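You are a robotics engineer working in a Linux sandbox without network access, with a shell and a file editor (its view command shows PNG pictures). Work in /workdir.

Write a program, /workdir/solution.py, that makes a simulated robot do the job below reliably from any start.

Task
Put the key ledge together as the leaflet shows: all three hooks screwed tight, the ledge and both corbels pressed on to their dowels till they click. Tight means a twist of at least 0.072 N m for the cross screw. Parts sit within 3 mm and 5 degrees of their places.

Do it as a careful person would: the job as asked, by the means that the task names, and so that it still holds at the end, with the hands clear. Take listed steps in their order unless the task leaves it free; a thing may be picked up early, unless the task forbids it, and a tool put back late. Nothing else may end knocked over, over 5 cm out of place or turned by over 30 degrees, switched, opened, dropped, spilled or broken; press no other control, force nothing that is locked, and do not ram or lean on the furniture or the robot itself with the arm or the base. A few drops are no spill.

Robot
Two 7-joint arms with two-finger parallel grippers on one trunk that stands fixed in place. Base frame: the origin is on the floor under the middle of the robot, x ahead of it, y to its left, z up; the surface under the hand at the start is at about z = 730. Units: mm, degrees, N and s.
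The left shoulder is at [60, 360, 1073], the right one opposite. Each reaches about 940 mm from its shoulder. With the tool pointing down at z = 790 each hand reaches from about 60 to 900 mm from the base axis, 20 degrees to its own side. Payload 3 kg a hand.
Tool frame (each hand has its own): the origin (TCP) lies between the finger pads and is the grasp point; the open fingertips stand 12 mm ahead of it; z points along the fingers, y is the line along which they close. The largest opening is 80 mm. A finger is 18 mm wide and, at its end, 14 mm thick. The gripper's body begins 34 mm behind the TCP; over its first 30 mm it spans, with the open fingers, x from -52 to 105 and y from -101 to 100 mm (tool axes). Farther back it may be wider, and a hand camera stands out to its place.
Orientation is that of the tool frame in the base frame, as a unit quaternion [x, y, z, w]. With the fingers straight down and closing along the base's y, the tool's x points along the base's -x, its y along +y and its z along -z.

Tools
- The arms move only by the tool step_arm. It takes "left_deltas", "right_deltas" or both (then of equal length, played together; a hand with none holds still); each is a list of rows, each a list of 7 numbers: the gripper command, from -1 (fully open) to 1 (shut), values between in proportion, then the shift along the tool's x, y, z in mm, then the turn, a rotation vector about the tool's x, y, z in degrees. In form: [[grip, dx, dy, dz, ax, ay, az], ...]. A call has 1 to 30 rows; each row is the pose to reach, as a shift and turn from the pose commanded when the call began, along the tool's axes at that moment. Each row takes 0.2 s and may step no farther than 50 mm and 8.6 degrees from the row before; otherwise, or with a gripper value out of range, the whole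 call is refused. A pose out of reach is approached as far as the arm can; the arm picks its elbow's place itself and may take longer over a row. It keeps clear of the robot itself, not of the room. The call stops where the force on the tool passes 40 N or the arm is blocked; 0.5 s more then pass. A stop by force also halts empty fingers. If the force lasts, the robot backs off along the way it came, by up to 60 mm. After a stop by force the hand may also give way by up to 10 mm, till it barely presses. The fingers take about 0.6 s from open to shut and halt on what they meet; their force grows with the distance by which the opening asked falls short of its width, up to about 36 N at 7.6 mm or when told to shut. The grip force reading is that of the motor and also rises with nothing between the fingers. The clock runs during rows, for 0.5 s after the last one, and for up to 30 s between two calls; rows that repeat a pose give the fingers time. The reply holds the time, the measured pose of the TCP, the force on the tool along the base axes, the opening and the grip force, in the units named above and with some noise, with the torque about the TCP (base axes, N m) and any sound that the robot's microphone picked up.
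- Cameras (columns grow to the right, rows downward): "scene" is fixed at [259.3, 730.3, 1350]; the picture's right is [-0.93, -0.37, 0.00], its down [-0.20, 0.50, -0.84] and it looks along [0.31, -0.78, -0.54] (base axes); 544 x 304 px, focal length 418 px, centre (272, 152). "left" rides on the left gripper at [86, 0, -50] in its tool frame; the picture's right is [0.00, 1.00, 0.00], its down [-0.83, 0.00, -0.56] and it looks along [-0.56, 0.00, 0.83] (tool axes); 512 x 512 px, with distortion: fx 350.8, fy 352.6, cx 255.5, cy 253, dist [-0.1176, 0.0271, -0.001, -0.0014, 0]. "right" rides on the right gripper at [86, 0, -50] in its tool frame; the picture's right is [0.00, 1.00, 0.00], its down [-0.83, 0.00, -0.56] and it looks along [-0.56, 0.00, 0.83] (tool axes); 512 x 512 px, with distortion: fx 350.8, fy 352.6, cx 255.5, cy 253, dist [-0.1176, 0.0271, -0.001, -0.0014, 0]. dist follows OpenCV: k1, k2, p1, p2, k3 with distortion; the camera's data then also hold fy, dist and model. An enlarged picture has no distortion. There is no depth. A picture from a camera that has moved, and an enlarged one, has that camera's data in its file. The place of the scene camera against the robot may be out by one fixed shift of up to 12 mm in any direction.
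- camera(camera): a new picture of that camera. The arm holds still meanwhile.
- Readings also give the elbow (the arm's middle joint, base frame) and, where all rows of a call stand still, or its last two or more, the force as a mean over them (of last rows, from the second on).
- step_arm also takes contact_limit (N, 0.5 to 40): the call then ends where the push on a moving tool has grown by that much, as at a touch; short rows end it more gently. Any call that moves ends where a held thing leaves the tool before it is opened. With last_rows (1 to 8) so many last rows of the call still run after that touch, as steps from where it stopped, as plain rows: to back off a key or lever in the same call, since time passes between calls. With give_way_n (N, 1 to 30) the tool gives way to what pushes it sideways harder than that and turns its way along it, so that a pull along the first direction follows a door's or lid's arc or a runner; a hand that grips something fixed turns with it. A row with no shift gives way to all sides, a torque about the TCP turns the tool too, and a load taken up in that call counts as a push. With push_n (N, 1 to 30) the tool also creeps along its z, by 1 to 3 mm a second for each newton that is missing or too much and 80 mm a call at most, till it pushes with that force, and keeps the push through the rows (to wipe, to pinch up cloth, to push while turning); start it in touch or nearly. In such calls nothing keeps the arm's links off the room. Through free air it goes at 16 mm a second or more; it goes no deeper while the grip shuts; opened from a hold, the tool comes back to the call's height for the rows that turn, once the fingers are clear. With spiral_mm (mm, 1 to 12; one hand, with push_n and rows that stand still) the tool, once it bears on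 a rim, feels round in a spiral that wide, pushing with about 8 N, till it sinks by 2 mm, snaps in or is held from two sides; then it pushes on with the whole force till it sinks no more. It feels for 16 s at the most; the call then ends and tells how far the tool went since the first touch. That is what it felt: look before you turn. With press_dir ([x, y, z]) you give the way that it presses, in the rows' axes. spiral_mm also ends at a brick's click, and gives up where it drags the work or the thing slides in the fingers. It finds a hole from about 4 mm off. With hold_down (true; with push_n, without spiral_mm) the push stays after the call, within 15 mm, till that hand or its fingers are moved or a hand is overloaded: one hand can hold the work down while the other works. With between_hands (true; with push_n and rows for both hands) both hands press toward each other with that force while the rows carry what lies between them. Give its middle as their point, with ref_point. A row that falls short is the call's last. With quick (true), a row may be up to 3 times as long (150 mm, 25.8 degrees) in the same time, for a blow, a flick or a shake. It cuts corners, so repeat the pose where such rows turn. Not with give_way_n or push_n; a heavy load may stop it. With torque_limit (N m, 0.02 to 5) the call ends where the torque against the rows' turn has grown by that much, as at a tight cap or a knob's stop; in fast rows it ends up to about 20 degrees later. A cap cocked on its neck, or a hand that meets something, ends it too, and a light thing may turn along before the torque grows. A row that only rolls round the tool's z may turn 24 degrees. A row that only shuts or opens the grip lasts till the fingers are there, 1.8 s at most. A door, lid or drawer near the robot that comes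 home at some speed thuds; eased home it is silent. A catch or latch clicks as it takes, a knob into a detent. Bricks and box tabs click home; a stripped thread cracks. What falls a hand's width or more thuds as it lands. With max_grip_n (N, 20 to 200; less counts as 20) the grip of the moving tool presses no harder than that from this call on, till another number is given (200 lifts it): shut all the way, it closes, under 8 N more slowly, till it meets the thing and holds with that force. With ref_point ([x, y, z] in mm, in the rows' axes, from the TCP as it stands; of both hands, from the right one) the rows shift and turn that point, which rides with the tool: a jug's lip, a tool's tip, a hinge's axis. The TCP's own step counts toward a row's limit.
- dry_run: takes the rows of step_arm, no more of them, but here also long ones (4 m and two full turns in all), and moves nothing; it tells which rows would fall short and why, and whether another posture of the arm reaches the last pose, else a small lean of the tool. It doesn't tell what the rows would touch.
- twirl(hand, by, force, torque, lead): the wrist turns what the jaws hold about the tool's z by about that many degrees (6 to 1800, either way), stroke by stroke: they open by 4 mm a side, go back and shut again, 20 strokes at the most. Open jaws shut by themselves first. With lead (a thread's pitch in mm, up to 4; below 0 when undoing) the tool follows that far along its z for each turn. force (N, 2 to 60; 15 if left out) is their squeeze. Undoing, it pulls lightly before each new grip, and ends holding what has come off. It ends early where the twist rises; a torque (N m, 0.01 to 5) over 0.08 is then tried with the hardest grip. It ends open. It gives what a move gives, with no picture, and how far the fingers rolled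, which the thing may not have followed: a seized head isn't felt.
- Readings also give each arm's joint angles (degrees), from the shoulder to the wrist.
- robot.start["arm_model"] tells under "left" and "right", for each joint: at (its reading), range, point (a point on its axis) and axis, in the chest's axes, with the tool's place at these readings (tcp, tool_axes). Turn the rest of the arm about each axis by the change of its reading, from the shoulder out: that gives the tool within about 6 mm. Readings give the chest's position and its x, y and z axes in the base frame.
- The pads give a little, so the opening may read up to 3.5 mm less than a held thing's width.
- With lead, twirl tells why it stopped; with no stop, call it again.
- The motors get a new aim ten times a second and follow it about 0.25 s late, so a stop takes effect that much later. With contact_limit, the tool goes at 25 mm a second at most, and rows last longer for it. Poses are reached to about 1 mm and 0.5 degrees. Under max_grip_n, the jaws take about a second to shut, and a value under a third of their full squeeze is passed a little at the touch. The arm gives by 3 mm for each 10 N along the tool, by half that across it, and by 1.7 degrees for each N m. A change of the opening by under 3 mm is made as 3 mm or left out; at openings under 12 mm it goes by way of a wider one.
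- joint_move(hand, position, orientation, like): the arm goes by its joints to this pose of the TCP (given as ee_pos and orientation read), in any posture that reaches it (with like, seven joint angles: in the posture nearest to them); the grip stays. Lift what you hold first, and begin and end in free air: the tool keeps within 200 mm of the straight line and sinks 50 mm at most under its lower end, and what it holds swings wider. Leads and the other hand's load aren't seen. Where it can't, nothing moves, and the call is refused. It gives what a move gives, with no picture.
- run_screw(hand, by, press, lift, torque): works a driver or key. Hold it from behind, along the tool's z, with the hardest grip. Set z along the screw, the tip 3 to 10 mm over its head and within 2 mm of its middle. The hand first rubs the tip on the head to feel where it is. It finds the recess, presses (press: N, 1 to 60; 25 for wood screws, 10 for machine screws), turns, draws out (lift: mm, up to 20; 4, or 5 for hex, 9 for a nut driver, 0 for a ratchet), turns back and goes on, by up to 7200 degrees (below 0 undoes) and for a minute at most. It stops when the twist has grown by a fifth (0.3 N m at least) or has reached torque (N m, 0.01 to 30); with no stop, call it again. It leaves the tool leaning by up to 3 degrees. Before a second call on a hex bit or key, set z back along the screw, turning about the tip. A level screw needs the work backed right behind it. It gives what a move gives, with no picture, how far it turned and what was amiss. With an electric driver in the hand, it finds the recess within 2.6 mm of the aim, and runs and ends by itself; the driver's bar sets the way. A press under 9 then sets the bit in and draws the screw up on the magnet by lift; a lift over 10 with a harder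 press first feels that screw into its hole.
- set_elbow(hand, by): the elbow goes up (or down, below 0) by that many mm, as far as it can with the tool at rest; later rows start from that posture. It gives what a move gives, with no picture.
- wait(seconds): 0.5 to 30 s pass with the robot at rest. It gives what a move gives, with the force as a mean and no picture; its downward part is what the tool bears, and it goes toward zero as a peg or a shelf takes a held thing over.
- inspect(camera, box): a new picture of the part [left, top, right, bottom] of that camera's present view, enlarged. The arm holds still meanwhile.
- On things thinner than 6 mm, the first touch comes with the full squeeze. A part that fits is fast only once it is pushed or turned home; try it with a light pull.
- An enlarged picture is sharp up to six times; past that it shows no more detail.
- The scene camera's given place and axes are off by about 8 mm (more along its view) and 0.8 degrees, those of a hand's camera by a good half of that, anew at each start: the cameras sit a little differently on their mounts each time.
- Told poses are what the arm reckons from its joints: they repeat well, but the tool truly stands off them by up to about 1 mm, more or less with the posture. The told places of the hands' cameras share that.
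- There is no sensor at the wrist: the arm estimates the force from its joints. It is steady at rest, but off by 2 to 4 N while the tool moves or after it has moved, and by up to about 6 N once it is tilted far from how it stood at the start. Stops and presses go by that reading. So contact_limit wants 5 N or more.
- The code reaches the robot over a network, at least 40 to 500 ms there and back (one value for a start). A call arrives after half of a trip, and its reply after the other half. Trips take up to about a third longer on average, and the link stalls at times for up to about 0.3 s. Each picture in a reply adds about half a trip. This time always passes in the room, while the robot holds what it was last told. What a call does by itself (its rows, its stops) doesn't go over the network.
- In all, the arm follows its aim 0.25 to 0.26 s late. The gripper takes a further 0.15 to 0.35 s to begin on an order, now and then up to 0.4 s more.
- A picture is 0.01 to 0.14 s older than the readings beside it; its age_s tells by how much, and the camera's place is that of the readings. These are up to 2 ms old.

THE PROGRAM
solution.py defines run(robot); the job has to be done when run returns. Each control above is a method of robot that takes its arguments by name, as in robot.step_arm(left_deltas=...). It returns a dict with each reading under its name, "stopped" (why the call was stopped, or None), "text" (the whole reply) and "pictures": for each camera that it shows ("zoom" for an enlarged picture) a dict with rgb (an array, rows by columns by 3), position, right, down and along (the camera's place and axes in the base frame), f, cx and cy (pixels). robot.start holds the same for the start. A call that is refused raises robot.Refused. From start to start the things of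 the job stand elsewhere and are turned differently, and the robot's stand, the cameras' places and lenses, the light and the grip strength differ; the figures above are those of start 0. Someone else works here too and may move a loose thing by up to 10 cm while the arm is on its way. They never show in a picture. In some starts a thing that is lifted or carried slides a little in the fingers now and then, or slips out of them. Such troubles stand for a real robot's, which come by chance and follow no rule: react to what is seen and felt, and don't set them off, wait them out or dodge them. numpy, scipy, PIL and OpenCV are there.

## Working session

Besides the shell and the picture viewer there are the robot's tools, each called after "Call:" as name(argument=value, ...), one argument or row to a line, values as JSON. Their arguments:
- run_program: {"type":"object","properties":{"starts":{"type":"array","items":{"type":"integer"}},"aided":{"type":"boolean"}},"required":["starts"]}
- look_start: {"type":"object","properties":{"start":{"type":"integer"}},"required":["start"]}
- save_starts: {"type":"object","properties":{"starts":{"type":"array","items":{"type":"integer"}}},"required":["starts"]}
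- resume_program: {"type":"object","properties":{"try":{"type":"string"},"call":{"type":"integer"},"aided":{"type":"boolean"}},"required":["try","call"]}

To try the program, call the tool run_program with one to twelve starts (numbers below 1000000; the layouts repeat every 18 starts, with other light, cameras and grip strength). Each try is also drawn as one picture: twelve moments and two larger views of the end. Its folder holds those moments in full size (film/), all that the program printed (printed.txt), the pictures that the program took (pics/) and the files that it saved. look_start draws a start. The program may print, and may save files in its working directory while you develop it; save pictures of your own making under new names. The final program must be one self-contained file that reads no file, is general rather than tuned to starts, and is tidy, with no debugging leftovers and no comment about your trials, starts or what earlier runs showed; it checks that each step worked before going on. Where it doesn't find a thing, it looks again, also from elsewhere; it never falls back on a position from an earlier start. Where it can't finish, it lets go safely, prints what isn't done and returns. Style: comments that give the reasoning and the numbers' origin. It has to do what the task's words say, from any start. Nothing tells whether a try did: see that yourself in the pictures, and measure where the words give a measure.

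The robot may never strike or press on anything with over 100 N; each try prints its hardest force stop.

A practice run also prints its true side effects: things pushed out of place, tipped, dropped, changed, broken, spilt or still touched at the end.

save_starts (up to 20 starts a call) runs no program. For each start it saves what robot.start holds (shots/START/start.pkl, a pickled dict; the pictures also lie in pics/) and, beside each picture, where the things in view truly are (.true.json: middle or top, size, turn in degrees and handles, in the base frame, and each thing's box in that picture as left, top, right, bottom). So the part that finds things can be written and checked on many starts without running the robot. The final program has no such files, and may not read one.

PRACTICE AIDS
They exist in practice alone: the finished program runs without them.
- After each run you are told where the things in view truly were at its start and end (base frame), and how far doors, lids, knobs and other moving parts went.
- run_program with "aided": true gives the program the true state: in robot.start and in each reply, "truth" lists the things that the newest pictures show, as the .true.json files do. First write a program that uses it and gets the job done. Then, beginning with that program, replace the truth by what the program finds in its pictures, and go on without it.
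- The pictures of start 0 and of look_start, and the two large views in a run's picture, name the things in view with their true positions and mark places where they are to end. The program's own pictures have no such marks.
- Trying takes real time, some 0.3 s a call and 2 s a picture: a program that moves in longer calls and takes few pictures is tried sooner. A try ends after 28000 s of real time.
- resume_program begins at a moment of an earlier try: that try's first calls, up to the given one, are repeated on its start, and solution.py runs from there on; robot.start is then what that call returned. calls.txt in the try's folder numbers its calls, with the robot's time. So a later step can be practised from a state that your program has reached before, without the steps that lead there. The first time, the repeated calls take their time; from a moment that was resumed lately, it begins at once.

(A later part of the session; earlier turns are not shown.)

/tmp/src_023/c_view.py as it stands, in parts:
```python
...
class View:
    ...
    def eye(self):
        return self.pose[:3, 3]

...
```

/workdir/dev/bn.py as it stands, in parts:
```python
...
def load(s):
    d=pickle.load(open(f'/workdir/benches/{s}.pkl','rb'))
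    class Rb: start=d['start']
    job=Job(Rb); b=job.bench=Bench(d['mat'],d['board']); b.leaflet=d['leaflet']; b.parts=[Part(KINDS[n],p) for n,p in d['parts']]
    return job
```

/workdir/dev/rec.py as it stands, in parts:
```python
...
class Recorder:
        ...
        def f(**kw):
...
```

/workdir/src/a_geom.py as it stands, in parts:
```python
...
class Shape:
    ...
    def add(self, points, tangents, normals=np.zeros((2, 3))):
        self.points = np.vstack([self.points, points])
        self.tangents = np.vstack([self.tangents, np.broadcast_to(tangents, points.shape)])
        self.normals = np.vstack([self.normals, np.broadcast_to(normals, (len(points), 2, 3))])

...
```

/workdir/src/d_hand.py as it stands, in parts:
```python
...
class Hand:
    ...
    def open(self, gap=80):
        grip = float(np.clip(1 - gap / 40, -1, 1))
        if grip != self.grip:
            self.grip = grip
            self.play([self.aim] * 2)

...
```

```bash
cd /workdir && cp -r src /tmp/src_024 && cat dev/lg.sh dev/tj.py && grep -n "blocked" runs/024_start*/log.txt | grep -v TROUBLE | cut -c1-150 | head -40; dev/lg.sh 024 32 | cut -c1-200 | head -70
```

```text
#!/bin/bash
# lg.sh run start [from_t to_t]
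sed -e "s,stops so far: [0-9]*\, the hardest at [0-9]* N,," -e 's/^ *[0-9]* //' -e 's/ contact: the push on the tool grew by/ contact/' -e 's/(the readings are from after the stop)//' -e 's/; the commanded pose is now the measured one//' -e 's/  */ /g' -e 's/\[ /[/g' -e 's/ \]/]/g' /workdir/runs/$1_start$2/log.txt | grep -v "\] *$ " | grep -v -E "^ \[[0-9]+ [a-z_]+ t=[0-9.None]*\] *$" | awk -v a=${3:-0} -v b=${4:-99999} '/^t[0-9]+ /{t=substr($1,2)+0} t>=a&&t<=b' | cut -c1-${W:-230}
import pickle,sys,numpy as np
np.set_printoptions(suppress=True,precision=0,linewidth=200)
st,tape=pickle.load(open(f'runs/{sys.argv[1]}/tape.pkl','rb'))
h=sys.argv[2]; a,b=int(sys.argv[3]),int(sys.argv[4]); last=None
print(st['arm_model'][h]['range'] if len(sys.argv)>5 else '')
for n,(name,kw,r) in enumerate(tape,1):
    if a<=n<=b and not isinstance(r,str) and h+'_joint angles' in r:
        j=np.array(r[h+'_joint angles'])
        if last is None or np.abs(j-last).max()>8:
            from scipy.spatial.transform import Rotation as Ro
            R=Ro.from_quat(r[h+'_orientation']).as_matrix()
            print(n,name,r['time'],np.array(r[h+'_ee_pos']),'z',(R[:,2]*100),'x',(R[:,0]*100),'J',j,'E',np.array(r[h+'_elbow'])); last=j
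runs/024_start18/log.txt:222:  536   [298 step_arm t=525.0] the right forearm leant on something, up to 13 N | stops so far: 1 | stopped in row 16 (ri
runs/024_start18/log.txt:227:  540   [301 step_arm t=529.4] the right forearm leant on something, up to 20 N | stops so far: 2 | stopped in row 4 (rig
runs/024_start18/log.txt:230:  543   [303 joint_move t=532.9] the right forearm leant on something, up to 21 N | stops so far: 3 | stopped (right hand
runs/024_start18/log.txt:232:  544   [304 step_arm t=534.5] the right forearm leant on something, up to 57 N | stops so far: 4 | stopped in row 5 (rig
runs/024_start18/log.txt:235:  546   [306 joint_move t=537.1] the right forearm leant on something, up to 14 N | stops so far: 5 | stopped (right hand
runs/024_start22/log.txt:247:  536   [270 step_arm t=496.6] the right forearm leant on something, up to 54 N | stops so far: 1 | stopped in row 13 (ri
runs/024_start22/log.txt:296:  580   [301 step_arm t=541.2] the right forearm leant on something, up to 13 N | stops so far: 2 | stopped in row 13 (ri
runs/024_start22/log.txt:300:  584   [303 step_arm t=547.6] the right forearm leant on something, up to 30 N | stops so far: 3 | stopped in row 21 (ri
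runs/024_start22/log.txt:304:  587   [305 step_arm t=551.7] the right forearm leant on something, up to 33 N | hardest press of base, trunk or arm so 
runs/024_start22/log.txt:309:  590   [308 step_arm t=556.0] the right forearm leant on something, up to 28 N | hardest press of base, trunk or arm so 
runs/024_start22/log.txt:313:  593   [310 step_arm t=561.0] the right forearm leant on something, up to 91 N | hardest press of base, trunk or arm so 
runs/024_start22/log.txt:318:  596   [313 step_arm t=564.5] the right forearm leant on something, up to 48 N | hardest press of base, trunk or arm so 
runs/024_start22/log.txt:322:  598   [315 step_arm t=567.6] the right forearm leant on something, up to 28 N | hardest press of base, trunk or arm so 
runs/024_start22/log.txt:327:  603   [318 step_arm t=571.0] the right forearm leant on something, up to 38 N | hardest press of base, trunk or arm so 
runs/024_start22/log.txt:331:  607   [320 step_arm t=575.6] the right forearm leant on something, up to 40 N | hardest press of base, trunk or arm so 
runs/024_start22/log.txt:336:  613   [323 step_arm t=580.5] the right forearm leant on something, up to 53 N | hardest press of base, trunk or arm so 
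runs/024_start22/log.txt:339:  615   [324 step_arm t=582.3] the right forearm leant on something, up to 28 N | hardest press of base, trunk or arm so 
runs/024_start22/log.txt:344:  619   [327 step_arm t=585.7] the right forearm leant on something, up to 22 N | hardest press of base, trunk or arm so 
runs/024_start22/log.txt:347:  621   [328 step_arm t=587.3] the right forearm leant on something, up to 33 N | hardest press of base, trunk or arm so 
runs/024_start22/log.txt:352:  624   [331 step_arm t=590.7] the right forearm leant on something, up to 34 N | hardest press of base, trunk or arm so 
runs/024_start22/log.txt:353:  626   [332 step_arm t=592.2] the right forearm leant on something, up to 43 N | hardest press of base, trunk or arm so 
runs/024_start22/log.txt:358:  630   [335 step_arm t=595.4] the right forearm leant on something, up to 34 N | hardest press of base, trunk or arm so 
runs/024_start22/log.txt:359:  632   [336 step_arm t=597.0] the right forearm leant on something, up to 45 N | hardest press of base, trunk or arm so 
runs/024_start22/log.txt:364:  637   [339 step_arm t=600.2] the right forearm leant on something, up to 40 N | hardest press of base, trunk or arm so 
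runs/024_start26/log.txt:146:  336   [174 step_arm t=281.9] the right forearm leant on something, up to 57 N | hardest press of base, trunk or arm so 
runs/024_start26/log.txt:531: 1212   [452 step_arm t=964.8] the right forearm leant on something, up to 46 N | hardest press of base, trunk or arm so 
runs/024_start26/log.txt:534: 1214   [454 joint_move t=967.6] the right forearm leant on something, up to 22 N | hardest press of base, trunk or arm s
runs/024_start26/log.txt:536: 1216   [455 step_arm t=970.2] the right forearm leant on something, up to 31 N | hardest press of base, trunk or arm so 
runs/024_start26/log.txt:540: 1218   [457 step_arm t=973.1] the right forearm leant on something, up to 50 N | hardest press of base, trunk or arm so 
runs/024_start26/log.txt:543: 1220   [459 joint_move t=975.5] the right forearm leant on something, up to 14 N | hardest press of base, trunk or arm s
runs/024_start26/log.txt:546: 1226   [461 step_arm t=982.7] the right forearm leant on something, up to 35 N | hardest press of base, trunk or arm so 
runs/024_start26/log.txt:549: 1228   [463 joint_move t=985.0] the right forearm leant on something, up to 48 N | hardest press of base, trunk or arm s
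runs/024_start26/log.txt:551: 1230   [465 step_arm t=986.5] the right forearm leant on something, up to 32 N | hardest press of base, trunk or arm so 
runs/024_start26/log.txt:555: 1232   [467 step_arm t=989.0] the right forearm leant on something, up to 38 N | hardest press of base, trunk or arm so 
runs/024_start26/log.txt:558: 1234   [469 joint_move t=992.0] the right forearm leant on something, up to 38 N | hardest press of base, trunk or arm s
runs/024_start26/log.txt:560: 1235   [470 step_arm t=993.5] the right forearm leant on something, up to 44 N | hardest press of base, trunk or arm so 
runs/024_start26/log.txt:563: 1238   [472 joint_move t=996.6] the right forearm leant on something, up to 38 N | hardest press of base, trunk or arm s
runs/024_start26/log.txt:566: 1244   [476 step_arm t=1003.4] the right forearm leant on something, up to 42 N | hardest press of base, trunk or arm so
runs/024_start26/log.txt:629: 1353   [540 step_arm t=1137.0] the right forearm leant on something, up to 34 N | hardest press of base, trunk or arm so
runs/024_start26/log.txt:633: 1355   [542 step_arm t=1139.9] the right forearm leant on something, up to 15 N | hardest press of base, trunk or arm so
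t41 calibrated right [694.98 18.46 738.65] [89.83 0.21 -52.89] [0.92 0.93 0.94 0.93 0.79 0.88 0.86] 
t79 calibrated left [694.88 16.98 738.74] [85.48 -3.92 -55.46] [0.92 0.94 0.93 0.83 0.77 0.88 0.83] 
t79 classify [560.04 183.77 750.4] ['hook 0.29 -144', 'screw 0.85 119', 'corbel 0.28 -109'] 
t92 classify [560.24 184.72 750.43] ['screw 0.99 102'] 
t92 found screw [559.84 185.19 751.38] [0. 0.01 1.] 
t92 classify [602.16 42.81 750.4] ['hook 0.15 -363', 'screw 0.84 150', 'corbel 0.20 -283'] 
t103 classify [601.32 42.43 751.] ['screw 0.97 97'] 
t103 found screw [601.12 42.11 750.94] [0. 0.01 1.] 
t103 classify [524.35 -170.26 742.38] ['hook 0.18 -416', 'screw 0.72 110', 'corbel 0.23 -308'] 
t117 classify [525.37 -172.73 741.67] ['screw 0.99 101'] 
t117 found screw [525.32 -172.34 743.24] [0. 0. 1.] 
t117 classify [512.02 207.73 742.38] ['hook 0.33 -181', 'corbel 0.22 -285', 'hook 0.83 596', 'corbel 0.32 -183'] 
t117 found hook [490.95 192.64 738.94] [0.01 1. -0.06] 
t117 classify [551.16 45.76 750.41] ['hook 0.72 421', 'corbel 0.31 -193'] 
t117 found hook [531.5 44.18 759.6] [0.35 -0.08 0.93] 
t117 classify [589.94 294.8 750.38] ['hook 0.82 527', 'corbel 0.30 -170'] 
t117 found hook [602.92 316.03 758.92] [-0. -0.01 1.] 
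t117 classify [748.9 342.94 750.34] ['corbel 0.93 754'] 
t117 found corbel [777.6 350.51 765.48] [0. -0. 1.] 
t117 classify [670.9 342.87 750.35] ['corbel 0.94 671'] 
t117 found corbel [699.88 345.35 765.72] [-0. -0.01 1.] 
t117 DONE set 3 hook(s) into the pockets 
 TRUE hook(531,44,758)y-79t22 hook(603,316,758)y-50t0 hook(491,193,738)y-15t93 screw(601,42,749)y-73t0 ledge(815,17,772)y-90t0 screw(560,185,749)y75t0 corbel(700,346,765)y113t0 corbel(778,351,765)y-48
t117 leg 0.18 0.04 0.00 0.14 
 [79 dry_run t=None] left hand would fall short: row 8, 9 (row 8: joint 7 at its end (1 is at the shoulder); short by 11.0 mm and 41.0 degrees; another posture of the arm reaches the last pose)
t130 leg 0.44 0.04 0.30 0.10 
t130 leg 0.50 0.16 0.30 0.04 
t130 leg 0.57 0.53 0.00 0.04 
t130 leg 0.64 0.04 0.50 0.10 
t130 leg 0.94 0.04 0.80 0.10 
t130 leg 0.94 0.04 0.80 0.10 
t130 leg 1.00 0.16 0.80 0.04 
t130 leg 1.14 0.15 0.30 0.69 
t130 leg 1.34 0.15 0.50 0.69 
t130 leg 1.35 0.15 0.00 1.20 
t130 leg 1.44 0.04 1.30 0.10 
t130 leg 1.50 0.16 1.30 0.04 
t130 leg 1.54 0.70 0.80 0.04 
t130 leg 1.64 0.04 1.50 0.10 
t130 leg 1.64 0.15 0.80 0.69 
t130 leg 1.64 0.15 0.80 0.69 
t130 leg 1.70 0.16 1.50 0.04 
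t130 leg 1.74 1.19 0.50 0.04 
t130 leg 1.94 0.04 1.80 0.10 
t130 leg 2.00 0.16 1.80 0.04 
t130 leg 2.14 0.15 1.30 0.69 
t130 leg 2.34 0.15 1.50 0.69 
t130 leg 2.44 0.04 2.30 0.10 
t130 leg 2.50 0.16 2.30 0.04 
t130 leg 2.63 0.49 1.50 0.63 
 [80 dry_run t=None] left hand would fall short: row 8, 9 (row 8: joint 2, 7 at its end (1 is at the shoulder); short by 14.0 mm and 47.0 degrees; another posture of the arm reaches the last pose)
t130 leg 2.64 1.21 0.80 0.63 
t130 leg 2.64 0.04 2.50 0.10 
t130 leg 2.64 0.04 2.50 0.10 
t130 leg 2.64 0.15 1.80 0.69 
t130 leg 2.67 0.74 1.30 0.63 
t130 leg 2.67 0.48 0.30 1.89 
 [81 dry_run t=None] left hand would fall short: row 8, 9 (row 8: joint 7 at its end (1 is at the shoulder); short by 8.0 mm and 28.0 degrees; another posture of the arm reaches the last pose)
t130 leg 2.70 0.16 2.50 0.04 
t130 leg 2.81 1.68 0.50 0.63 
t130 leg 2.86 0.48 0.50 1.88 
t130 leg 2.93 0.49 1.80 0.63 
t130 leg 3.14 0.04 3.00 0.10 
t130 leg 3.14 0.04 3.00 0.10 
t130 leg 3.14 0.15 2.30 0.69 
t130 leg 3.15 0.48 0.80 1.87 
t130 leg 3.16 0.48 0.80 1.88 
t130 leg 3.20 0.16 3.00 0.04 
t130 leg 3.34 0.15 2.50 0.69 
t130 leg 3.34 0.15 2.50 0.69 
```

View /workdir/runs/024_start32/film.png

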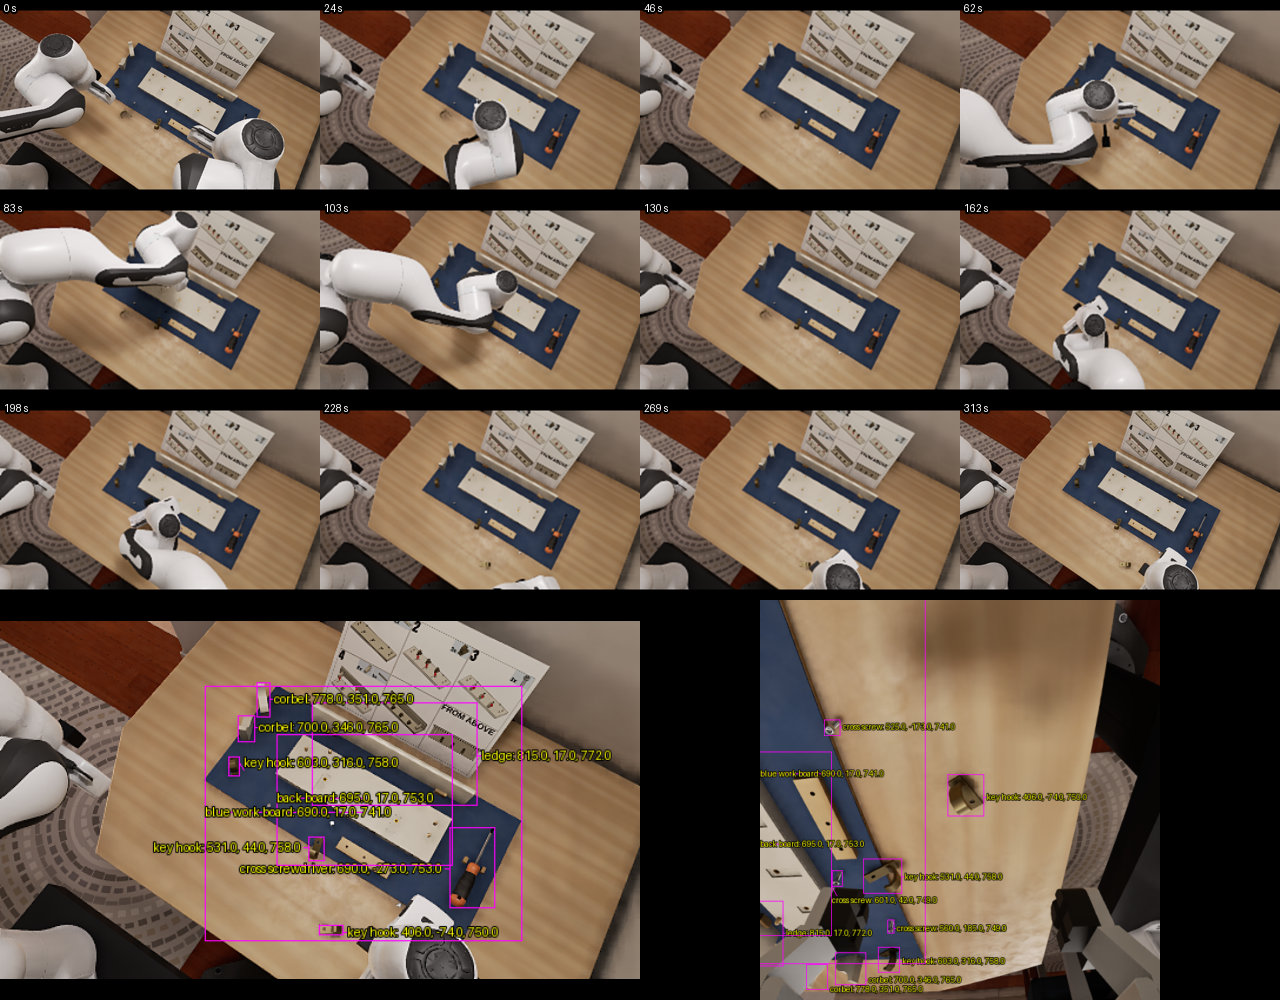

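```bash
cd /workdir && dev/lg.sh 024 32 | grep -v " leg " | cut -c1-200 | sed -n 22,75p; python3 dev/tj.py 024_start32 right 1 189 1
```

```text
t117 DONE set 3 hook(s) into the pockets 
 TRUE hook(531,44,758)y-79t22 hook(603,316,758)y-50t0 hook(491,193,738)y-15t93 screw(601,42,749)y-73t0 ledge(815,17,772)y-90t0 screw(560,185,749)y75t0 corbel(700,346,765)y113t0 corbel(778,351,765)y-48
 [79 dry_run t=None] left hand would fall short: row 8, 9 (row 8: joint 7 at its end (1 is at the shoulder); short by 11.0 mm and 41.0 degrees; another posture of the arm reaches the last pose)
 [80 dry_run t=None] left hand would fall short: row 8, 9 (row 8: joint 2, 7 at its end (1 is at the shoulder); short by 14.0 mm and 47.0 degrees; another posture of the arm reaches the last pose)
 [81 dry_run t=None] left hand would fall short: row 8, 9 (row 8: joint 7 at its end (1 is at the shoulder); short by 8.0 mm and 28.0 degrees; another posture of the arm reaches the last pose)
 [82 dry_run t=None] right hand would fall short: row 5, 6, 7, 8, 9, 10, 11 (row 5: joint 7 at its end (1 is at the shoulder); short by 25.0 mm and 64.0 degrees; another posture of the arm reaches the
 [83 dry_run t=None] left hand would fall short: row 9, 10 (row 9: joint 2, 7 at its end (1 is at the shoulder); short by 15.0 mm and 51.0 degrees; another posture of the arm reaches the last pose)
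 [84 dry_run t=None] right hand would fall short: row 5, 6, 7, 8, 9, 10, 11 (row 5: joint 7 at its end (1 is at the shoulder); short by 18.0 mm and 46.0 degrees; another posture of the arm reaches the
t130 TROUBLE no grasp is free for the hook 
 TRUE hook(531,44,758)y-79t22 hook(603,316,758)y-50t0 hook(491,193,738)y-15t93 screw(601,42,749)y-73t0 ledge(815,17,772)y-90t0 screw(560,185,749)y75t0 corbel(700,346,765)y113t0 corbel(778,351,765)y-48
t144 board [-0.47 0.77 -0.19] -0.04 0.94 3136.00 
t144 review ledge [815.09 17.59 738.73] 0.94 1328.00 
t144 review screwdriver [691.63 -271.9 750.01] 0.72 516.00 
t144 review hook [510.5 187.31 740.16] 0.76 1184.00 
t144 review hook [538.7 44.12 740.62] 0.57 112.00 
t144 review hook [602.95 315.9 738.62] 0.88 1188.00 
t144 review screw [559.85 185.3 740.39] 0.74 304.80 
t144 review screw [601.17 42.21 739.94] 0.65 110.40 
t144 review screw [525.34 -172.34 732.24] 0.62 111.60 
t144 review corbel [777.64 350.54 738.48] 0.94 1067.50 
t144 review corbel [699.85 345.54 738.72] 0.91 1127.50 
t160 sight hook [-0.22 2.86 -0.72] [1.23 0.13 -0.08] 0.98 #1
t166 gripped right 39.60 41 [0.32 -0.32 -0.29] lean 30.18 [-0.7 1.5 1.3] 
t174 load hook [-1.13 -0.15 0.13] [-0.24 -0.3 -0.48] 0.99 39.60 #2
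t182 put hook [0.49 0.1 -6.12] [-2.6 -0.4 3.7] 
t198 sight hook [1.29 0.96 0.09] [0.14 0.01 -0.02] 0.97 #3
t206 gripped right 13.30 14 [-0.08 -0.23 0.11] lean 31.15 [-0.9 1. 1.3] 
t213 load hook [-0.15 -0.03 -0.62] [0.3 -0.16 -0.11] 1.00 13.30 #4
 [126 step_arm t=220.7] stopped in row 20 (right hand): the force on the tool changed by as much as was asked
t221 put hook [0.37 -0.4 -4.64] [-1. -0.9 1.8] 
 [129 step_arm t=228.3] the right forearm leant on something, up to 49 N | stops so far: 1 | stopped in row 16 (right hand): the arm was blocked (forearm on something outside)
t228 TROUBLE the right arm didn't get there (stopped in row 16 (right hand): the arm was blocked (forearm on something outside)) 
 TRUE hook(531,44,758)y-79t22 hook(603,316,758)y-50t0 hook(406,-74,750)y30t0 screw(601,42,749)y-73t0 ledge(815,17,772)y-90t0 screw(560,185,749)y75t0 corbel(700,346,765)y113t0 corbel(778,351,765)y-48t0
 [130 step_arm t=229.7] stops so far: 1
 [132 step_arm t=234.2] stops so far: 1
 [135 step_arm t=237.8] stops so far: 1
 [138 step_arm t=240.9] the right forearm leant on something, up to 51 N | hardest press of base, trunk or arm so far: 50 N | stops so far: 2 | stopped in row 7 (right hand): the arm was blocked (fore
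t241 TROUBLE the right arm didn't get there (stopped in row 7 (right hand): the arm was blocked (forearm on something outside)) 
 TRUE hook(531,44,758)y-79t22 hook(603,316,758)y-50t0 hook(406,-74,750)y30t0 screw(601,42,749)y-73t0 ledge(815,17,772)y-90t0 screw(560,185,749)y75t0 corbel(700,346,765)y113t0 corbel(778,351,765)y-48t0
 [139 step_arm t=242.2] hardest press of base, trunk or arm so far: 50 N | stops so far: 2
 [141 step_arm t=246.3] hardest press of base, trunk or arm so far: 50 N | stops so far: 2
 [144 step_arm t=249.9] hardest press of base, trunk or arm so far: 50 N | stops so far: 2
 [147 step_arm t=253.5] the right forearm leant on something, up to 59 N | hardest press of base, trunk or arm so far: 59 N | stops so far: 3 | stopped in row 8 (right hand): the arm was blocked (fore
t254 TROUBLE the right arm didn't get there (stopped in row 8 (right hand): the arm was blocked (forearm on something outside)) 
 TRUE hook(531,44,758)y-79t22 hook(603,316,758)y-50t0 hook(406,-74,750)y30t0 screw(601,42,749)y-73t0 ledge(815,17,772)y-90t0 screw(560,185,749)y75t0 corbel(700,346,765)y113t0 corbel(778,351,765)y-48t0
 [148 step_arm t=254.9] hardest press of base, trunk or arm so far: 59 N | stops so far: 3
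 [150 step_arm t=259.2] hardest press of base, trunk or arm so far: 59 N | stops so far: 3
 [153 step_arm t=262.7] hardest press of base, trunk or arm so far: 59 N | stops so far: 3
 [156 step_arm t=265.1] the right forearm leant on something, up to 49 N | hardest press of base, trunk or arm so far: 59 N | stops so far: 4 | stopped in row 8 (right hand): the arm was blocked (fore
t265 TROUBLE the right arm didn't get there (stopped in row 8 (right hand): the arm was blocked (forearm on something outside)) 
 TRUE hook(531,44,758)y-79t22 hook(603,316,758)y-50t0 hook(406,-74,750)y30t0 screw(601,42,749)y-73t0 ledge(815,17,772)y-90t0 screw(560,185,749)y75t0 corbel(700,346,765)y113t0 corbel(778,351,765)y-48t0
 [157 step_arm t=266.2] the right forearm leant on something, up to 30 N | hardest press of base, trunk or arm so far: 59 N | stops so far: 4
 [158 step_arm t=268.2] the right forearm leant on something, up to 40 N | hardest press of base, trunk or arm so far: 59 N | stops so far: 5 | stopped in row 3 (right hand): the arm was blocked (fore
 [159 step_arm t=269.4] the right forearm leant on something, up to 17 N | hardest press of base, trunk or arm so far: 59 N | stops so far: 5
[[-164.0, 164.0], [-99.0, 99.0], [-164.0, 164.0], [6.0, 174.0], [-164.0, 164.0], [-33.0, 179.0], [-209.0, 119.0]]
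1 step_arm 2.0 [ 495. -184. 1048.] z [   0.    0. -100.] x [-100.   -0.   -0.] J [ 16. -12.   6. 136.   2.  56.  21.] E [  73. -347. 1399.]
2 step_arm 3.5 [ 420. -190. 1090.] z [   0.    0. -100.] x [-100.   -0.   -0.] J [ 17. -28.   7. 143.   4.  64.  22.] E [ -13. -372. 1391.]
7 step_arm 10.3 [ 520. -299.  956.] z [ 17.   2. -98.] x [-98. -13. -18.] J [ 11.  -7.  -3. 150.  -1.  28.   1.] E [ 101. -357. 1397.]
10 step_arm 14.9 [ 690. -415.  955.] z [  1.  18. -98.] x [ -5. -98. -18.] J [  -3.   22.   -5.  106.   15.   54. -104.] E [ 254. -377. 1335.]
13 step_arm 18.3 [ 578. -211.  958.] z [   0.    9. -100.] x [ -6. -99.  -9.] J [ 13.   6.   2. 129.   6.  43. -76.] E [ 174. -331. 1378.]
16 step_arm 23.9 [491. -39. 959.] z [   7.   -5. -100.] x [-83.  55.  -9.] J [ 31.   6.   6. 129.  -8.  43.  77.] E [ 154. -292. 1378.]
19 step_arm 27.1 [669. -76. 860.] z [  -0.   -0. -100.] x [-69.  73.   0.] J [25. 36. -0. 98.  0. 46. 72.] E [ 290. -252. 1278.]
22 step_arm 32.8 [ 688. -110.  860.] z [   1.    0. -100.] x [   6. -100.    0.] J [  1.  40.  24.  97. -21.  47. -59.] E [ 320. -323. 1268.]
25 step_arm 37.2 [672. -67. 927.] z [-23. -10. -97.] x [-87. -42.  25.] J [16. 42. 14. 77. -9. 77.  5.] E [ 314. -268. 1257.]
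32 step_arm 45.5 [ 382. -411. 1002.] z [   0.   -0. -100.] x [-100.   -1.    0.] J [ -6. -36.  -3. 163.  -2.  52.  -7.] E [ -57. -351. 1378.]
73 step_arm 112.2 [ 531. -175.  839.] z [-15.   8. -98.] x [-87.  47.  17.] J [  7.  19.  12. 131.   6.  37.  43.] E [ 236. -320. 1345.]
76 step_arm 117.4 [ 527. -168.  839.] z [ -6. -17. -98.] x [-31. -93.  18.] J [  3.  20.  20. 131. -23.  40. -30.] E [ 239. -322. 1343.]
78 step_arm 129.5 [ 380. -412. 1000.] z [   0.    0. -100.] x [-100.    1.    0.] J [-16. -36.   7. 164.   5.  52. -13.] E [ -52. -318. 1377.]
99 step_arm 159.5 [482. 189. 809.] z [ 18.  46. -87.] x [-20. -85. -49.] J [ 38.  43.  16. 112.   9.  -0. -38.] E [ 261. -176. 1252.]
103 step_arm 164.5 [492. 200. 748.] z [ 18.  47. -87.] x [-20. -85. -50.] J [ 38.  53.  16. 104.   8.  -4. -39.] E [ 282. -157. 1200.]
106 step_arm 174.1 [567. 127. 788.] z [ 76. -43. -49.] x [ 42. -26.  87.] J [ 86.  64. -40.  89. -37.  45. -56.] E [ 135.  -53. 1155.]
115 step_arm 198.0 [561.  99. 818.] z [ 26.  44. -86.] x [-42. -75. -51.] J [ 24.  41.  19. 116.  10.  -3. -34.] E [ 290. -226. 1262.]
119 step_arm 203.5 [568. 108. 756.] z [ 26.  45. -86.] x [-42. -74. -52.] J [ 26.  51.  18. 109.   8.  -7. -35.] E [ 314. -209. 1212.]
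122 step_arm 212.9 [408. -77. 800.] z [ 43. -75. -50.] x [ 25. -43.  87.] J [ 97.  41. -40. 128. -32.  57. -36.] E [  79. -101. 1271.]
129 step_arm 228.3 [ 393. -254.  924.] z [ 24. -41. -88.] x [-57. -79.  22.] J [ 83. -30. -57. 160. -66.  62.  19.] E [ 113. -487. 1369.]
132 step_arm 234.2 [319. -55. 934.] z [   9.   -2. -100.] x [-98.  18.  -9.] J [ 99. -19. -51. 155. -32.  38.  84.] E [ 132. -404. 1389.]
135 step_arm 237.8 [ 350. -118.  941.] z [   0.   -0. -100.] x [-77. -64.  -0.] J [ 99. -33. -63. 156. -41.  48.  30.] E [ 155. -489. 1358.]
138 step_arm 240.9 [ 372. -129.  938.] z [  -0.    2. -100.] x [-49. -87.  -1.] J [100. -34. -68. 154. -43.  48.   7.] E [ 161. -495. 1353.]
141 step_arm 246.3 [319. -57. 933.] z [   9.   -2. -100.] x [-98.  17.  -9.] J [ 96. -18. -48. 156. -30.  38.  83.] E [ 126. -399. 1390.]
144 step_arm 249.9 [ 349. -118.  941.] z [  -0.    0. -100.] x [-77. -64.   0.] J [ 97. -32. -62. 156. -39.  47.  29.] E [ 148. -482. 1363.]
147 step_arm 253.5 [ 381. -135.  938.] z [  -1.    3. -100.] x [-38. -93.  -2.] J [ 99. -33. -69. 154. -42.  47.  -3.] E [ 160. -495. 1353.]
150 step_arm 259.2 [319. -56. 934.] z [   9.   -2. -100.] x [-98.  18.  -9.] J [ 92. -17. -44. 156. -28.  37.  82.] E [ 119. -394. 1392.]
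153 step_arm 262.7 [ 349. -119.  941.] z [  -0.    0. -100.] x [-77. -64.  -0.] J [ 95. -30. -59. 157. -37.  46.  27.] E [ 140. -475. 1368.]
156 step_arm 265.1 [ 389. -137.  937.] z [  -1.    4. -100.] x [-29. -96.  -4.] J [100. -35. -72. 153. -44.  48.  -8.] E [ 166. -502. 1347.]
162 step_arm 275.7 [319. -56. 934.] z [   9.   -2. -100.] x [-98.  18.  -9.] J [ 87. -16. -39. 156. -25.  36.  79.] E [ 111. -387. 1394.]
165 step_arm 279.3 [ 349. -118.  940.] z [  -0.   -0. -100.] x [-77. -64.   0.] J [ 90. -27. -55. 157. -32.  44.  23.] E [ 128. -459. 1377.]
168 step_arm 282.1 [ 410. -150.  934.] z [  -1.    6. -100.] x [   0. -100.   -6.] J [100. -33. -74. 152. -42.  46. -30.] E [ 165. -498. 1350.]
171 step_arm 288.1 [318. -56. 934.] z [   9.   -2. -100.] x [-98.  18.  -9.] J [ 88. -16. -40. 156. -25.  36.  79.] E [ 112. -388. 1394.]
174 step_arm 291.7 [ 349. -118.  941.] z [  -0.   -0. -100.] x [-77. -64.   0.] J [ 92. -28. -56. 157. -33.  45.  25.] E [ 131. -463. 1375.]
177 step_arm 295.4 [ 408. -148.  936.] z [  -1.    5. -100.] x [  -0. -100.   -5.] J [ 99. -31. -73. 152. -39.  45. -31.] E [ 160. -489. 1356.]
180 step_arm 301.4 [318. -56. 934.] z [   9.   -2. -100.] x [-98.  18.  -9.] J [ 86. -16. -38. 156. -24.  36.  79.] E [ 109. -387. 1395.]
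183 step_arm 305.0 [ 350. -118.  941.] z [  -0.    0. -100.] x [-77. -64.  -0.] J [ 90. -26. -54. 157. -31.  43.  23.] E [ 126. -457. 1378.]
186 step_arm 307.9 [ 411. -150.  936.] z [  -2.    7. -100.] x [   2. -100.   -7.] J [100. -33. -74. 152. -41.  45. -32.] E [ 164. -498. 1350.]
189 step_arm 313.4 [ 406. -167.  940.] z [  -1.    5. -100.] x [-10. -99.  -5.] J [ 90. -29. -66. 154. -36.  44. -31.] E [ 135. -486. 1365.]
```

```bash
cd /workdir && grep -n "WALLS" src/*.py; python3 - <<'E'
import pickle,numpy as np
np.set_printoptions(suppress=True,precision=3,linewidth=200)
st,tape=pickle.load(open('runs/024_start32/tape.pkl','rb'))
for h in ('left','right'):
    for k,v in st['arm_model'][h].items(): print(h,k,np.array(v).tolist())
E
```

```text
src/b_models.py:156:CURL, WALLS, PALM = make_hook(with_plate=False), make_walls(), make_palm()
src/e_bench.py:92:        return self.relief_of(self.tall(*without) + [(LEAFLET, self.leaflet), (WALLS, self.mat)])
left at [6.88, -15.33, 5.33, 149.63, 1.97, 45.63, 10.61]
left range [[-164.0, 164.0], [-99.0, 99.0], [-164.0, 164.0], [6.0, 174.0], [-164.0, 164.0], [-33.0, 179.0], [-209.0, 119.0]]
left point [[60.0, 360.0, 0.0], [60.0, 360.0, 0.0], [-23.0, 370.0, 304.8], [54.8, 352.9, 326.5], [380.8, 288.7, 117.1], [380.8, 288.7, 117.1], [467.3, 272.4, 10.1]]
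left axis [[0.0, 0.0, -1.0], [0.1198, 0.9928, 0.0], [0.2625, -0.0317, -0.9644], [0.2083, 0.9778, 0.0246], [-0.7029, 0.1322, 0.6989], [0.1848, 0.9828, 0.0], [-0.0004, 0.0001, 1.0]]
left slides [False, False, False, False, False, False, False]
left tcp [467.4, 272.4, -89.9]
left tool_axes [[-1.0, 0.0006, -0.0004], [0.0006, 1.0, -0.0001], [0.0004, -0.0001, -1.0]]
right at [15.58, -11.83, 6.3, 135.53, 1.54, 56.18, 20.76]
right range [[-164.0, 164.0], [-99.0, 99.0], [-164.0, 164.0], [6.0, 174.0], [-164.0, 164.0], [-33.0, 179.0], [-209.0, 119.0]]
right point [[60.0, -360.0, 0.0], [60.0, -360.0, 0.0], [-2.4, -377.4, 309.3], [72.5, -347.1, 326.1], [412.8, -214.9, 181.3], [412.8, -214.9, 181.3], [495.1, -183.5, 74.4]]
right axis [[0.0, 0.0, 1.0], [-0.2685, 0.9633, 0.0], [-0.1975, -0.0551, 0.9787], [-0.3703, 0.9286, -0.0225], [0.7768, 0.2963, -0.5557], [-0.3565, 0.9343, -0.0001], [0.001, 0.0002, -1.0]]
right slides [False, False, False, False, False, False, False]
right tcp [495.2, -183.5, -25.6]
right tool_axes [[-1.0, -0.0022, -0.001], [-0.0022, 1.0, 0.0002], [0.001, 0.0002, -1.0]]
```

```bash
cd /workdir && sed -n 1,75p src/a_geom.py; sed -n 140,195p src/b_models.py
```

```text
from collections import namedtuple
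from contextlib import suppress
from functools import cache, cached_property, partial
from itertools import islice, product

import cv2
import numpy as np
from scipy.spatial import ConvexHull
from scipy.spatial.transform import Rotation


# ------------------------------------------------------------------ geometry

X, Y, Z = np.eye(3)


def unit(v):
    v = np.asarray(v, float)
    return v / np.maximum(np.linalg.norm(v, axis=-1, keepdims=True), 1e-9)


def rot(axis, degrees):
    return Rotation.from_rotvec(unit(axis) * np.radians(degrees)).as_matrix()


def frame(p=(0, 0, 0), R=np.eye(3)):
    """A pose as a 4 x 4 matrix."""
    T = np.eye(4)
    T[:3, :3], T[:3, 3] = R, p
    return T


def nudge(v):
    """A pose from a shift (mm) and a rotation vector (degrees)."""
    return frame(v[:3], cv2.Rodrigues(np.radians(np.array(v[3:6], float)))[0])


def inv(T):
    return frame(-T[:3, :3].T @ T[:3, 3], T[:3, :3].T)


def apply(T, points):
    return np.asarray(points, float) @ T[:3, :3].T + T[:3, 3]


def apply_each(poses, points):
    return points @ poses[:, :3, :3].transpose(0, 2, 1) + poses[:, None, :3, 3]


def shifted(T, v):
    """The pose T moved by v along the base axes."""
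    return frame(T[:3, 3] + v, T[:3, :3])


def turn_vector(R):
    return Rotation.from_matrix(R[:3, :3]).as_rotvec(degrees=True)


def turn_between(A, B):
    return np.linalg.norm(turn_vector(A[:3, :3].T @ B[:3, :3]))


def angle(a, b):
    return np.degrees(np.arccos(np.clip(unit(a) @ unit(b), -1, 1)))


def swing(a, b):
    """The shortest turn that takes direction a to direction b."""
    axis = np.cross(a, b)
    return rot(axis if np.linalg.norm(axis) > 1e-6 else Y, angle(a, b))


def heading(v):
    return np.degrees(np.arctan2(v[..., 1], v[..., 0]))



def make_palm():
    """The gripper's body, the box on its back, its camera and the wrist, in the tool frame."""
    shape = Shape(13)
    shape.piece(np.vstack([box_corners((-21, 21), (-101, 101), [-34]),
                           box_corners((-31, 31), (-104, 104), (-85, -105))]))
    shape.piece(box_corners((-53, -28), (-17, 17), (-46, -86)))
    shape.slab([(96, -47), (110, -68), (88, -87), (30, -103), (30, -90), (73, -62)], 16)
    shape.piece(box_corners((-45, 45), (-100, 100), (-105, -150)))
    shape.piece(box_corners((-50, 50), (-50, 50), (-150, -285)))
    return shape


BOARD, HOOK, CORBEL, SCREW = make_board(), make_hook(), make_corbel(), make_screw()
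LEDGE, DRIVER, MAT, LEAFLET = make_ledge(), make_driver(), make_mat(), make_leaflet()
CURL, WALLS, PALM = make_hook(with_plate=False), make_walls(), make_palm()
FINGERS = {side: make_finger(side) for side in (1, -1)}
PADS = {side: make_pad(side) for side in (1, -1)}


def fingers_at(tool, gap):
    return [(FINGERS[side], tool @ frame(side * gap / 2 * Y)) for side in (1, -1)]


# A pinch is a point of a part, the line along which the fingers close there, the
# part's width, and how much less it is liked than the best one.
Pinch = namedtuple('Pinch', 'point axis width cost')
# Rests are the directions (in the part's frame) that can point down when it lies still,
# the first as it is mounted. A turned part looks the same after any turn about its z.
Kind = namedtuple('Kind', 'name shape turned rests pinches')

HOOKS = Kind('hook', HOOK, False, ((0, 0, -1), (0, 1, 0.06), (0, -1, 0.06), (-1, 0, 0.02), (0.8, 0, 0.6)), (
    Pinch((-16, 0, 15.5), (0, 1, 0), 14, 0), Pinch((-19, 0, 24), (0, 1, 0), 14, 0.5),
    Pinch((-13, 0, 34), (0, 1, 0), 14, 1.5), *(Pinch((-9, y, 20.3), (0, 0, 1), 41, 1) for y in (-3, 3)),
    *(Pinch((0, y, 2), (1, 0, 0), 48, 1) for y in (-2, 2))))
CORBELS = Kind('corbel', CORBEL, False,
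               ((0, 0, -1), (0, 1, 0), (0, -1, 0), (1, 0, 0), (-0.546, 0, 0.838), (-1, 0, 0)), (
    Pinch((2, 0, 23), (0, 1, 0), 20, 0), Pinch((-14, 0, 18), (0, 1, 0), 20, 2), Pinch((18, 0, 30), (0, 1, 0), 20, 2),
    *(Pinch((0, y, 12), (1, 0, 0), 60, 1) for y in (-5, 5)),
    *(Pinch((x, y, top / 2), (0, 0, 1), top, 2) for x, top in ((-7, 32.5), (25, 54)) for y in (-5, 5))))
SCREWS = Kind('screw', SCREW, True, ((0, 0, -1), (1, 0, -0.116), (0, 0, 1)), (Pinch((0, 0, 19.4), (0, 1, 0), 9, 0),))
LEDGES = Kind('ledge', LEDGE, False, ((0, 0, -1), (1, 0, 0)), (
    *(Pinch((0, y, 52), (1, 0, 0), 16, (y / 25) ** 2) for y in range(-75, 76, 15)),))
DRIVERS = Kind('screwdriver', DRIVER, True, ((1, 0, 0.06),), (Pinch((0, 0, DRIVER_BALANCE), (0, 1, 0), 31, 0),))


def resting(rest, yaw):
    return rot(Z, yaw) @ swing(np.array(rest, float), -Z)


def spun(pose, y):
    """The pose turned about its own z till its y is as near to that direction as can be."""
    z = pose[:3, 2]
    x = unit(np.cross(y, z))
    return frame(pose[:3, 3], np.array([x, np.cross(z, x), z]).T)
```

```bash
cd /workdir && cat > dev/ik.py <<'E'
import pickle,sys,numpy as np,glob
from scipy.spatial.transform import Rotation as Ro
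np.set_printoptions(suppress=True,precision=1,linewidth=200)
def rod(a,t):
    K=np.array([[0,-a[2],a[1]],[a[2],0,-a[0]],[-a[1],a[0],0]]); return np.eye(3)+np.sin(t)*K+(1-np.cos(t))*K@K
class Arm:
    def __init__(s,st,h):
        m=st['arm_model'][h]; s.at=np.radians(m['at']); s.p=np.array(m['point'])+st['chest position']; s.a=np.array(m['axis']); s.a/=np.linalg.norm(s.a,axis=1)[:,None]
        s.T=np.eye(4); s.T[:3,:3]=Ro.from_matrix(np.array(m['tool_axes']).T).as_matrix(); s.T[:3,3]=np.add(m['tcp'],st['chest position']); s.range=np.radians(m['range'])
    def fk(s,q):
        T=np.eye(4); P=[];A=[]
        for p,a,t in zip(s.p,s.a,q-s.at):
            P.append(T[:3,:3]@p+T[:3,3]); A.append(T[:3,:3]@a)
            R=rod(a,t); M=np.eye(4); M[:3,:3]=R; M[:3,3]=p-R@p; T=T@M
        T=T@s.T; P=np.array(P);A=np.array(A)
        return T,np.vstack([np.cross(A,T[:3,3]-P).T/1000,A.T]),P
    def step(s,q,goal,w=np.ones(7),n=3):
        for _ in range(n):
            T,J,_=s.fk(q); e=np.r_[(goal[:3,3]-T[:3,3])/1000,Ro.from_matrix(goal[:3,:3]@T[:3,:3].T).as_rotvec()]
            Jw=J*w; q=q+Jw.T@np.linalg.solve(Jw@J.T+1e-5*np.eye(6),e)
        return q
    def null(s,q):
        v=np.linalg.svd(s.fk(q)[1])[2][-1]; return v*np.sign(v[0]*s.a[0,2] if abs(v[0])>1e-3 else 1)
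def moves(f):
    st,tape=pickle.load(open(f,'rb')); last=dict(st); out=[]
    for n,(name,kw,r) in enumerate(tape,1):
        if isinstance(r,str): continue
        if name=='step_arm' and not r.get('stopped') and 'out of reach' not in r['text']:
            for h in ('left','right'):
                rows=kw.get(h+'_deltas')
                if rows: out.append((n,h,np.radians(last[h+'_joint angles']),np.array(rows),np.radians(r[h+'_joint angles']),r['time']-last['time']))
        last.update({k:v for k,v in r.items() if v is not None})
    return st,out
def sim(arm,q,rows,f=None):
    T=arm.fk(q)[0]
    for r in rows:
        M=np.eye(4); M[:3,:3]=Ro.from_rotvec(r[4:],degrees=True).as_matrix(); M[:3,3]=r[1:4]
        q=arm.step(q,T@M,n=2)
        if f: q=f(arm,q)
    return q
if __name__=='__main__':
    st,mv=moves(f'runs/{sys.argv[1]}/tape.pkl'); arms={h:Arm(st,h) for h in ('left','right')}
    for n,h,q0,rows,q1,dt in mv:
        if np.abs(q1-q0).max()>np.radians(12) or len(rows)>15:
            q=sim(arms[h],q0,rows); print(n,h,len(rows),np.degrees(q0).round(),np.degrees(q1).round(),'err',np.degrees(q1-q).round(1))
E
python3 dev/ik.py 024_start32 | head -50
```

```text
1 left 7 [  7. -15.   5. 150.   2.  46.  11.] [ 12. -28.  12. 143.   6.  64.  20.] err [-0.  -0.1  0.1  0.2 -0.  -0.   0. ]
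2 right 5 [ 16. -12.   6. 136.   2.  56.  21.] [ 17. -28.   7. 143.   4.  64.  22.] err [-0.1 -0.1  0.1  0.1  0.  -0.1 -0.1]
5 left 13 [ 12. -28.  12. 143.   6.  64.  20.] [ -4. -35. -11. 163.  -8.  52.  -8.] err [-0.3  0.   0.2  0.1  0.2 -0.  -0.1]
7 right 12 [ 17. -28.   7. 143.   4.  64.  22.] [ 11.  -7.  -3. 150.  -1.  28.   1.] err [-0.5 -0.1  0.5  0.1 -0.1 -0.1  0.4]
10 right 19 [ 11.  -7.  -3. 150.  -1.  28.   1.] [  -3.   22.   -5.  106.   15.   54. -104.] err [-1.6  0.2  1.7 -0.2 -0.5  0.   0.3]
13 right 13 [  -3.   22.   -5.  106.   15.   54. -104.] [ 13.   6.   2. 129.   6.  43. -76.] err [-1.   0.   1.1  0.  -0.6  0.1  0.2]
16 right 24 [ 13.   6.   2. 129.   6.  43. -76.] [ 31.   6.   6. 129.  -8.  43.  77.] err [-1.  -0.   0.9  0.  -0.1 -0.1  0. ]
19 right 12 [ 31.   6.   6. 129.  -8.  43.  77.] [25. 36. -0. 98.  0. 46. 72.] err [ 2.  -0.  -2.1  0.1  1.8  0.1 -0.9]
22 right 25 [25. 36. -0. 98.  0. 46. 72.] [  1.  40.  24.  97. -21.  47. -59.] err [ 0.6 -0.2 -0.8  0.1  0.3 -0.4 -0.1]
25 right 18 [  1.  40.  24.  97. -21.  47. -59.] [16. 42. 14. 77. -9. 77.  5.] err [-0.  -0.2 -0.1  0.2  0.4 -0.3 -0.2]
32 right 18 [16. 42. 14. 77. -9. 77.  5.] [ -6. -36.  -3. 163.  -2.  53.  -7.] err [ 0.8  0.1 -0.9 -0.4 -0.9  0.3  0.4]
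34 left 12 [ -4. -35. -11. 163.  -8.  52.  -8.] [  7.  -8.  -3. 150.  -1.  28.   1.] err [-0.4 -0.1  0.5 -0.1  0.1  0.   0.2]
37 left 19 [  7.  -8.  -3. 150.  -1.  28.   1.] [  -6.   21.   -6.  107.   15.   53. -104.] err [-1.5  0.1  1.6 -0.1 -0.5  0.   0.1]
40 left 13 [  -6.   21.   -6.  107.   15.   53. -104.] [  9.   4.   2. 132.   7.  42. -77.] err [-0.9  0.2  0.9 -0.  -0.  -0.  -0.1]
43 left 24 [  9.   4.   2. 132.   7.  42. -77.] [ 25.   4.  10. 132.  -8.  42.  77.] err [-0.4  0.1  0.4 -0.2 -0.6  0.1  0.3]
46 left 12 [ 25.   4.  10. 132.  -8.  42.  77.] [ 19.  34.   3. 102.  -2.  44.  73.] err [ 1.6 -0.1 -1.9 -0.   1.8  0.2 -1. ]
49 left 25 [ 19.  34.   3. 102.  -2.  44.  73.] [ -5.  38.  27. 101. -23.  47. -58.] err [ 1.  -0.2 -1.1 -0.1  0.7 -0.1 -0.1]
52 left 18 [ -5.  38.  27. 101. -23.  47. -58.] [ 10.  38.  16.  83. -10.  75.   6.] err [ 0.  -0.4 -0.2  0.6  0.5 -0.4 -0.4]
60 left 16 [ 10.  38.  16.  83. -10.  75.   6.] [  7.  21.  11. 127.   6.  40.  43.] err [ 0.7  0.1 -0.6 -0.1  0.1 -0.1  0.1]
63 left 22 [  7.  21.  11. 127.   6.  40.  43.] [  0.  23.  21. 125. -23.  43. -32.] err [-1.4  0.2  1.4 -0.  -0.8  0.2  0.4]
66 left 20 [  0.  23.  21. 125. -23.  43. -32.] [ 17.  34.  13. 104.   0.  49.  47.] err [ 0.5  0.  -0.6 -0.1  0.3  0.2 -0.3]
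69 left 22 [ 17.  34.  13. 104.   0.  49.  47.] [ 10.  37.  24. 102. -28.  53. -31.] err [-0.7  0.   0.7  0.3 -0.6 -0.4  0.6]
71 left 19 [ 10.  37.  24. 102. -28.  53. -31.] [-19. -35.   5. 163.   4.  52. -17.] err [ 0.9  0.1 -0.9 -0.3 -0.7  0.2  0.6]
73 right 15 [ -6. -36.  -3. 163.  -2.  53.  -7.] [  7.  19.  12. 131.   6.  37.  43.] err [ 0.7  0.1 -0.8 -0.   0.6 -0.  -0.5]
76 right 22 [  7.  19.  12. 131.   6.  37.  43.] [  3.  20.  20. 131. -23.  40. -30.] err [ 0.6 -0.1 -0.6 -0.   0.3  0.2 -0.1]
78 right 18 [  3.  20.  20. 131. -23.  40. -30.] [-16. -36.   7. 164.   5.  52. -13.] err [-0.8  0.   0.7  0.   0.9 -0.1 -0.6]
88 left 14 [-19. -35.   5. 163.   4.  52. -17.] [-20.   2.  34. 141.  -9.  35.  66.] err [ 2.6 -0.1 -2.7  0.1  0.4 -0.2 -0.3]
91 left 15 [-20.   2.  34. 141.  -9.  35.  66.] [-14.  -8.  21. 161.  11.  11.  -8.] err [ 1.1  0.1 -1.4 -0.1 -1.6 -0.   1.1]
94 left 17 [-14.  -8.  21. 161.  11.  11.  -8.] [-17.   6.  11. 135.   6.  38. -80.] err [ 0.2 -0.  -0.2  0.2  0.1 -0.1  0. ]
96 left 17 [-17.   6.  11. 135.   6.  38. -80.] [-27. -35.  14. 162.  10.  52. -22.] err [-2.2 -0.2  2.5 -0.2  1.4  0.2 -1.1]
99 right 22 [-16. -36.   7. 164.   5.  52. -13.] [ 38.  43.  16. 112.   9.  -0. -38.] err [ 0.1  0.  -0.   0.3 -0.4 -0.2  0.5]
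106 right 27 [ 38.  49.  16. 106.   8.  -2. -38.] [ 86.  64. -40.  89. -37.  45. -56.] err [-0.3 -0.2  0.4  0.  -0.8  0.4  0.7]
110 right 20 [ 86.  67. -40.  87. -35.  44. -55.] [ 85.  68. -40.  86. -35.  44. -54.] err [ 0.  -0.3  0.1  0.3 -0.3 -0.3  0.3]
115 right 27 [ 87.  61. -41.  91. -37.  45. -57.] [ 24.  41.  19. 115.  10.  -3. -34.] err [ 0.6 -0.4 -0.8  0.1 -1.6  0.3  1.7]
122 right 26 [ 25.  47.  18. 111.   9.  -5. -34.] [ 97.  41. -40. 128. -32.  57. -36.] err [ 1.9  1.1 -1.7 -0.1  1.9 -0.5 -1.2]
132 right 19 [ 83. -30. -57. 160. -66.  62.  19.] [ 99. -19. -51. 155. -32.  38.  84.] err [-0.1  0.1  0.2  0.   0.  -0.2 -0. ]
135 right 14 [ 99. -19. -51. 155. -32.  38.  84.] [ 99. -33. -63. 156. -41.  48.  30.] err [-0.4  0.3  0.3 -0.   0.4 -0.1 -0.3]
141 right 17 [100. -34. -68. 154. -43.  48.   7.] [ 96. -18. -48. 156. -30.  38.  83.] err [-0.4  0.   0.3  0.2 -0.1 -0.3 -0.1]
144 right 14 [ 96. -18. -48. 156. -30.  38.  83.] [ 97. -32. -62. 156. -39.  47.  29.] err [ 0.4 -0.2 -0.3 -0.1  0.   0.2  0.2]
150 right 18 [ 99. -33. -69. 154. -42.  47.  -3.] [ 92. -17. -44. 156. -28.  37.  82.] err [-1.3  0.2  1.4  0.2  0.2 -0.2  0. ]
153 right 14 [ 92. -17. -44. 156. -28.  37.  82.] [ 95. -30. -59. 157. -37.  46.  27.] err [ 0.5 -0.5 -0.9 -0.1 -0.2  0.2 -0.1]
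162 right 19 [ 95. -32. -65. 153. -38.  48. -12.] [ 87. -16. -39. 156. -25.  36.  79.] err [-0.8  0.3  0.8  0.   0.3 -0.2 -0.1]
165 right 14 [ 87. -16. -39. 156. -25.  36.  79.] [ 90. -27. -55. 157. -32.  44.  23.] err [ 0.8 -0.4 -0.8 -0.1 -0.3  0.3  0.2]
171 right 21 [100. -33. -74. 152. -42.  45. -30.] [ 88. -16. -40. 156. -25.  36.  79.] err [-1.3  0.2  1.4  0.1  0.7 -0.1 -0.5]
174 right 14 [ 88. -16. -40. 156. -25.  36.  79.] [ 92. -28. -56. 157. -33.  45.  25.] err [ 1.4 -0.7 -1.3 -0.2 -1.3  0.8  1.2]
180 right 21 [ 99. -31. -73. 152. -39.  45. -31.] [ 86. -16. -38. 156. -24.  36.  79.] err [-1.5  0.2  1.6  0.1  0.3 -0.1 -0.2]
183 right 14 [ 86. -16. -38. 156. -24.  36.  79.] [ 90. -26. -54. 157. -31.  43.  23.] err [ 0.9 -0.3 -1.3 -0.1 -0.4  0.   0.2]
```

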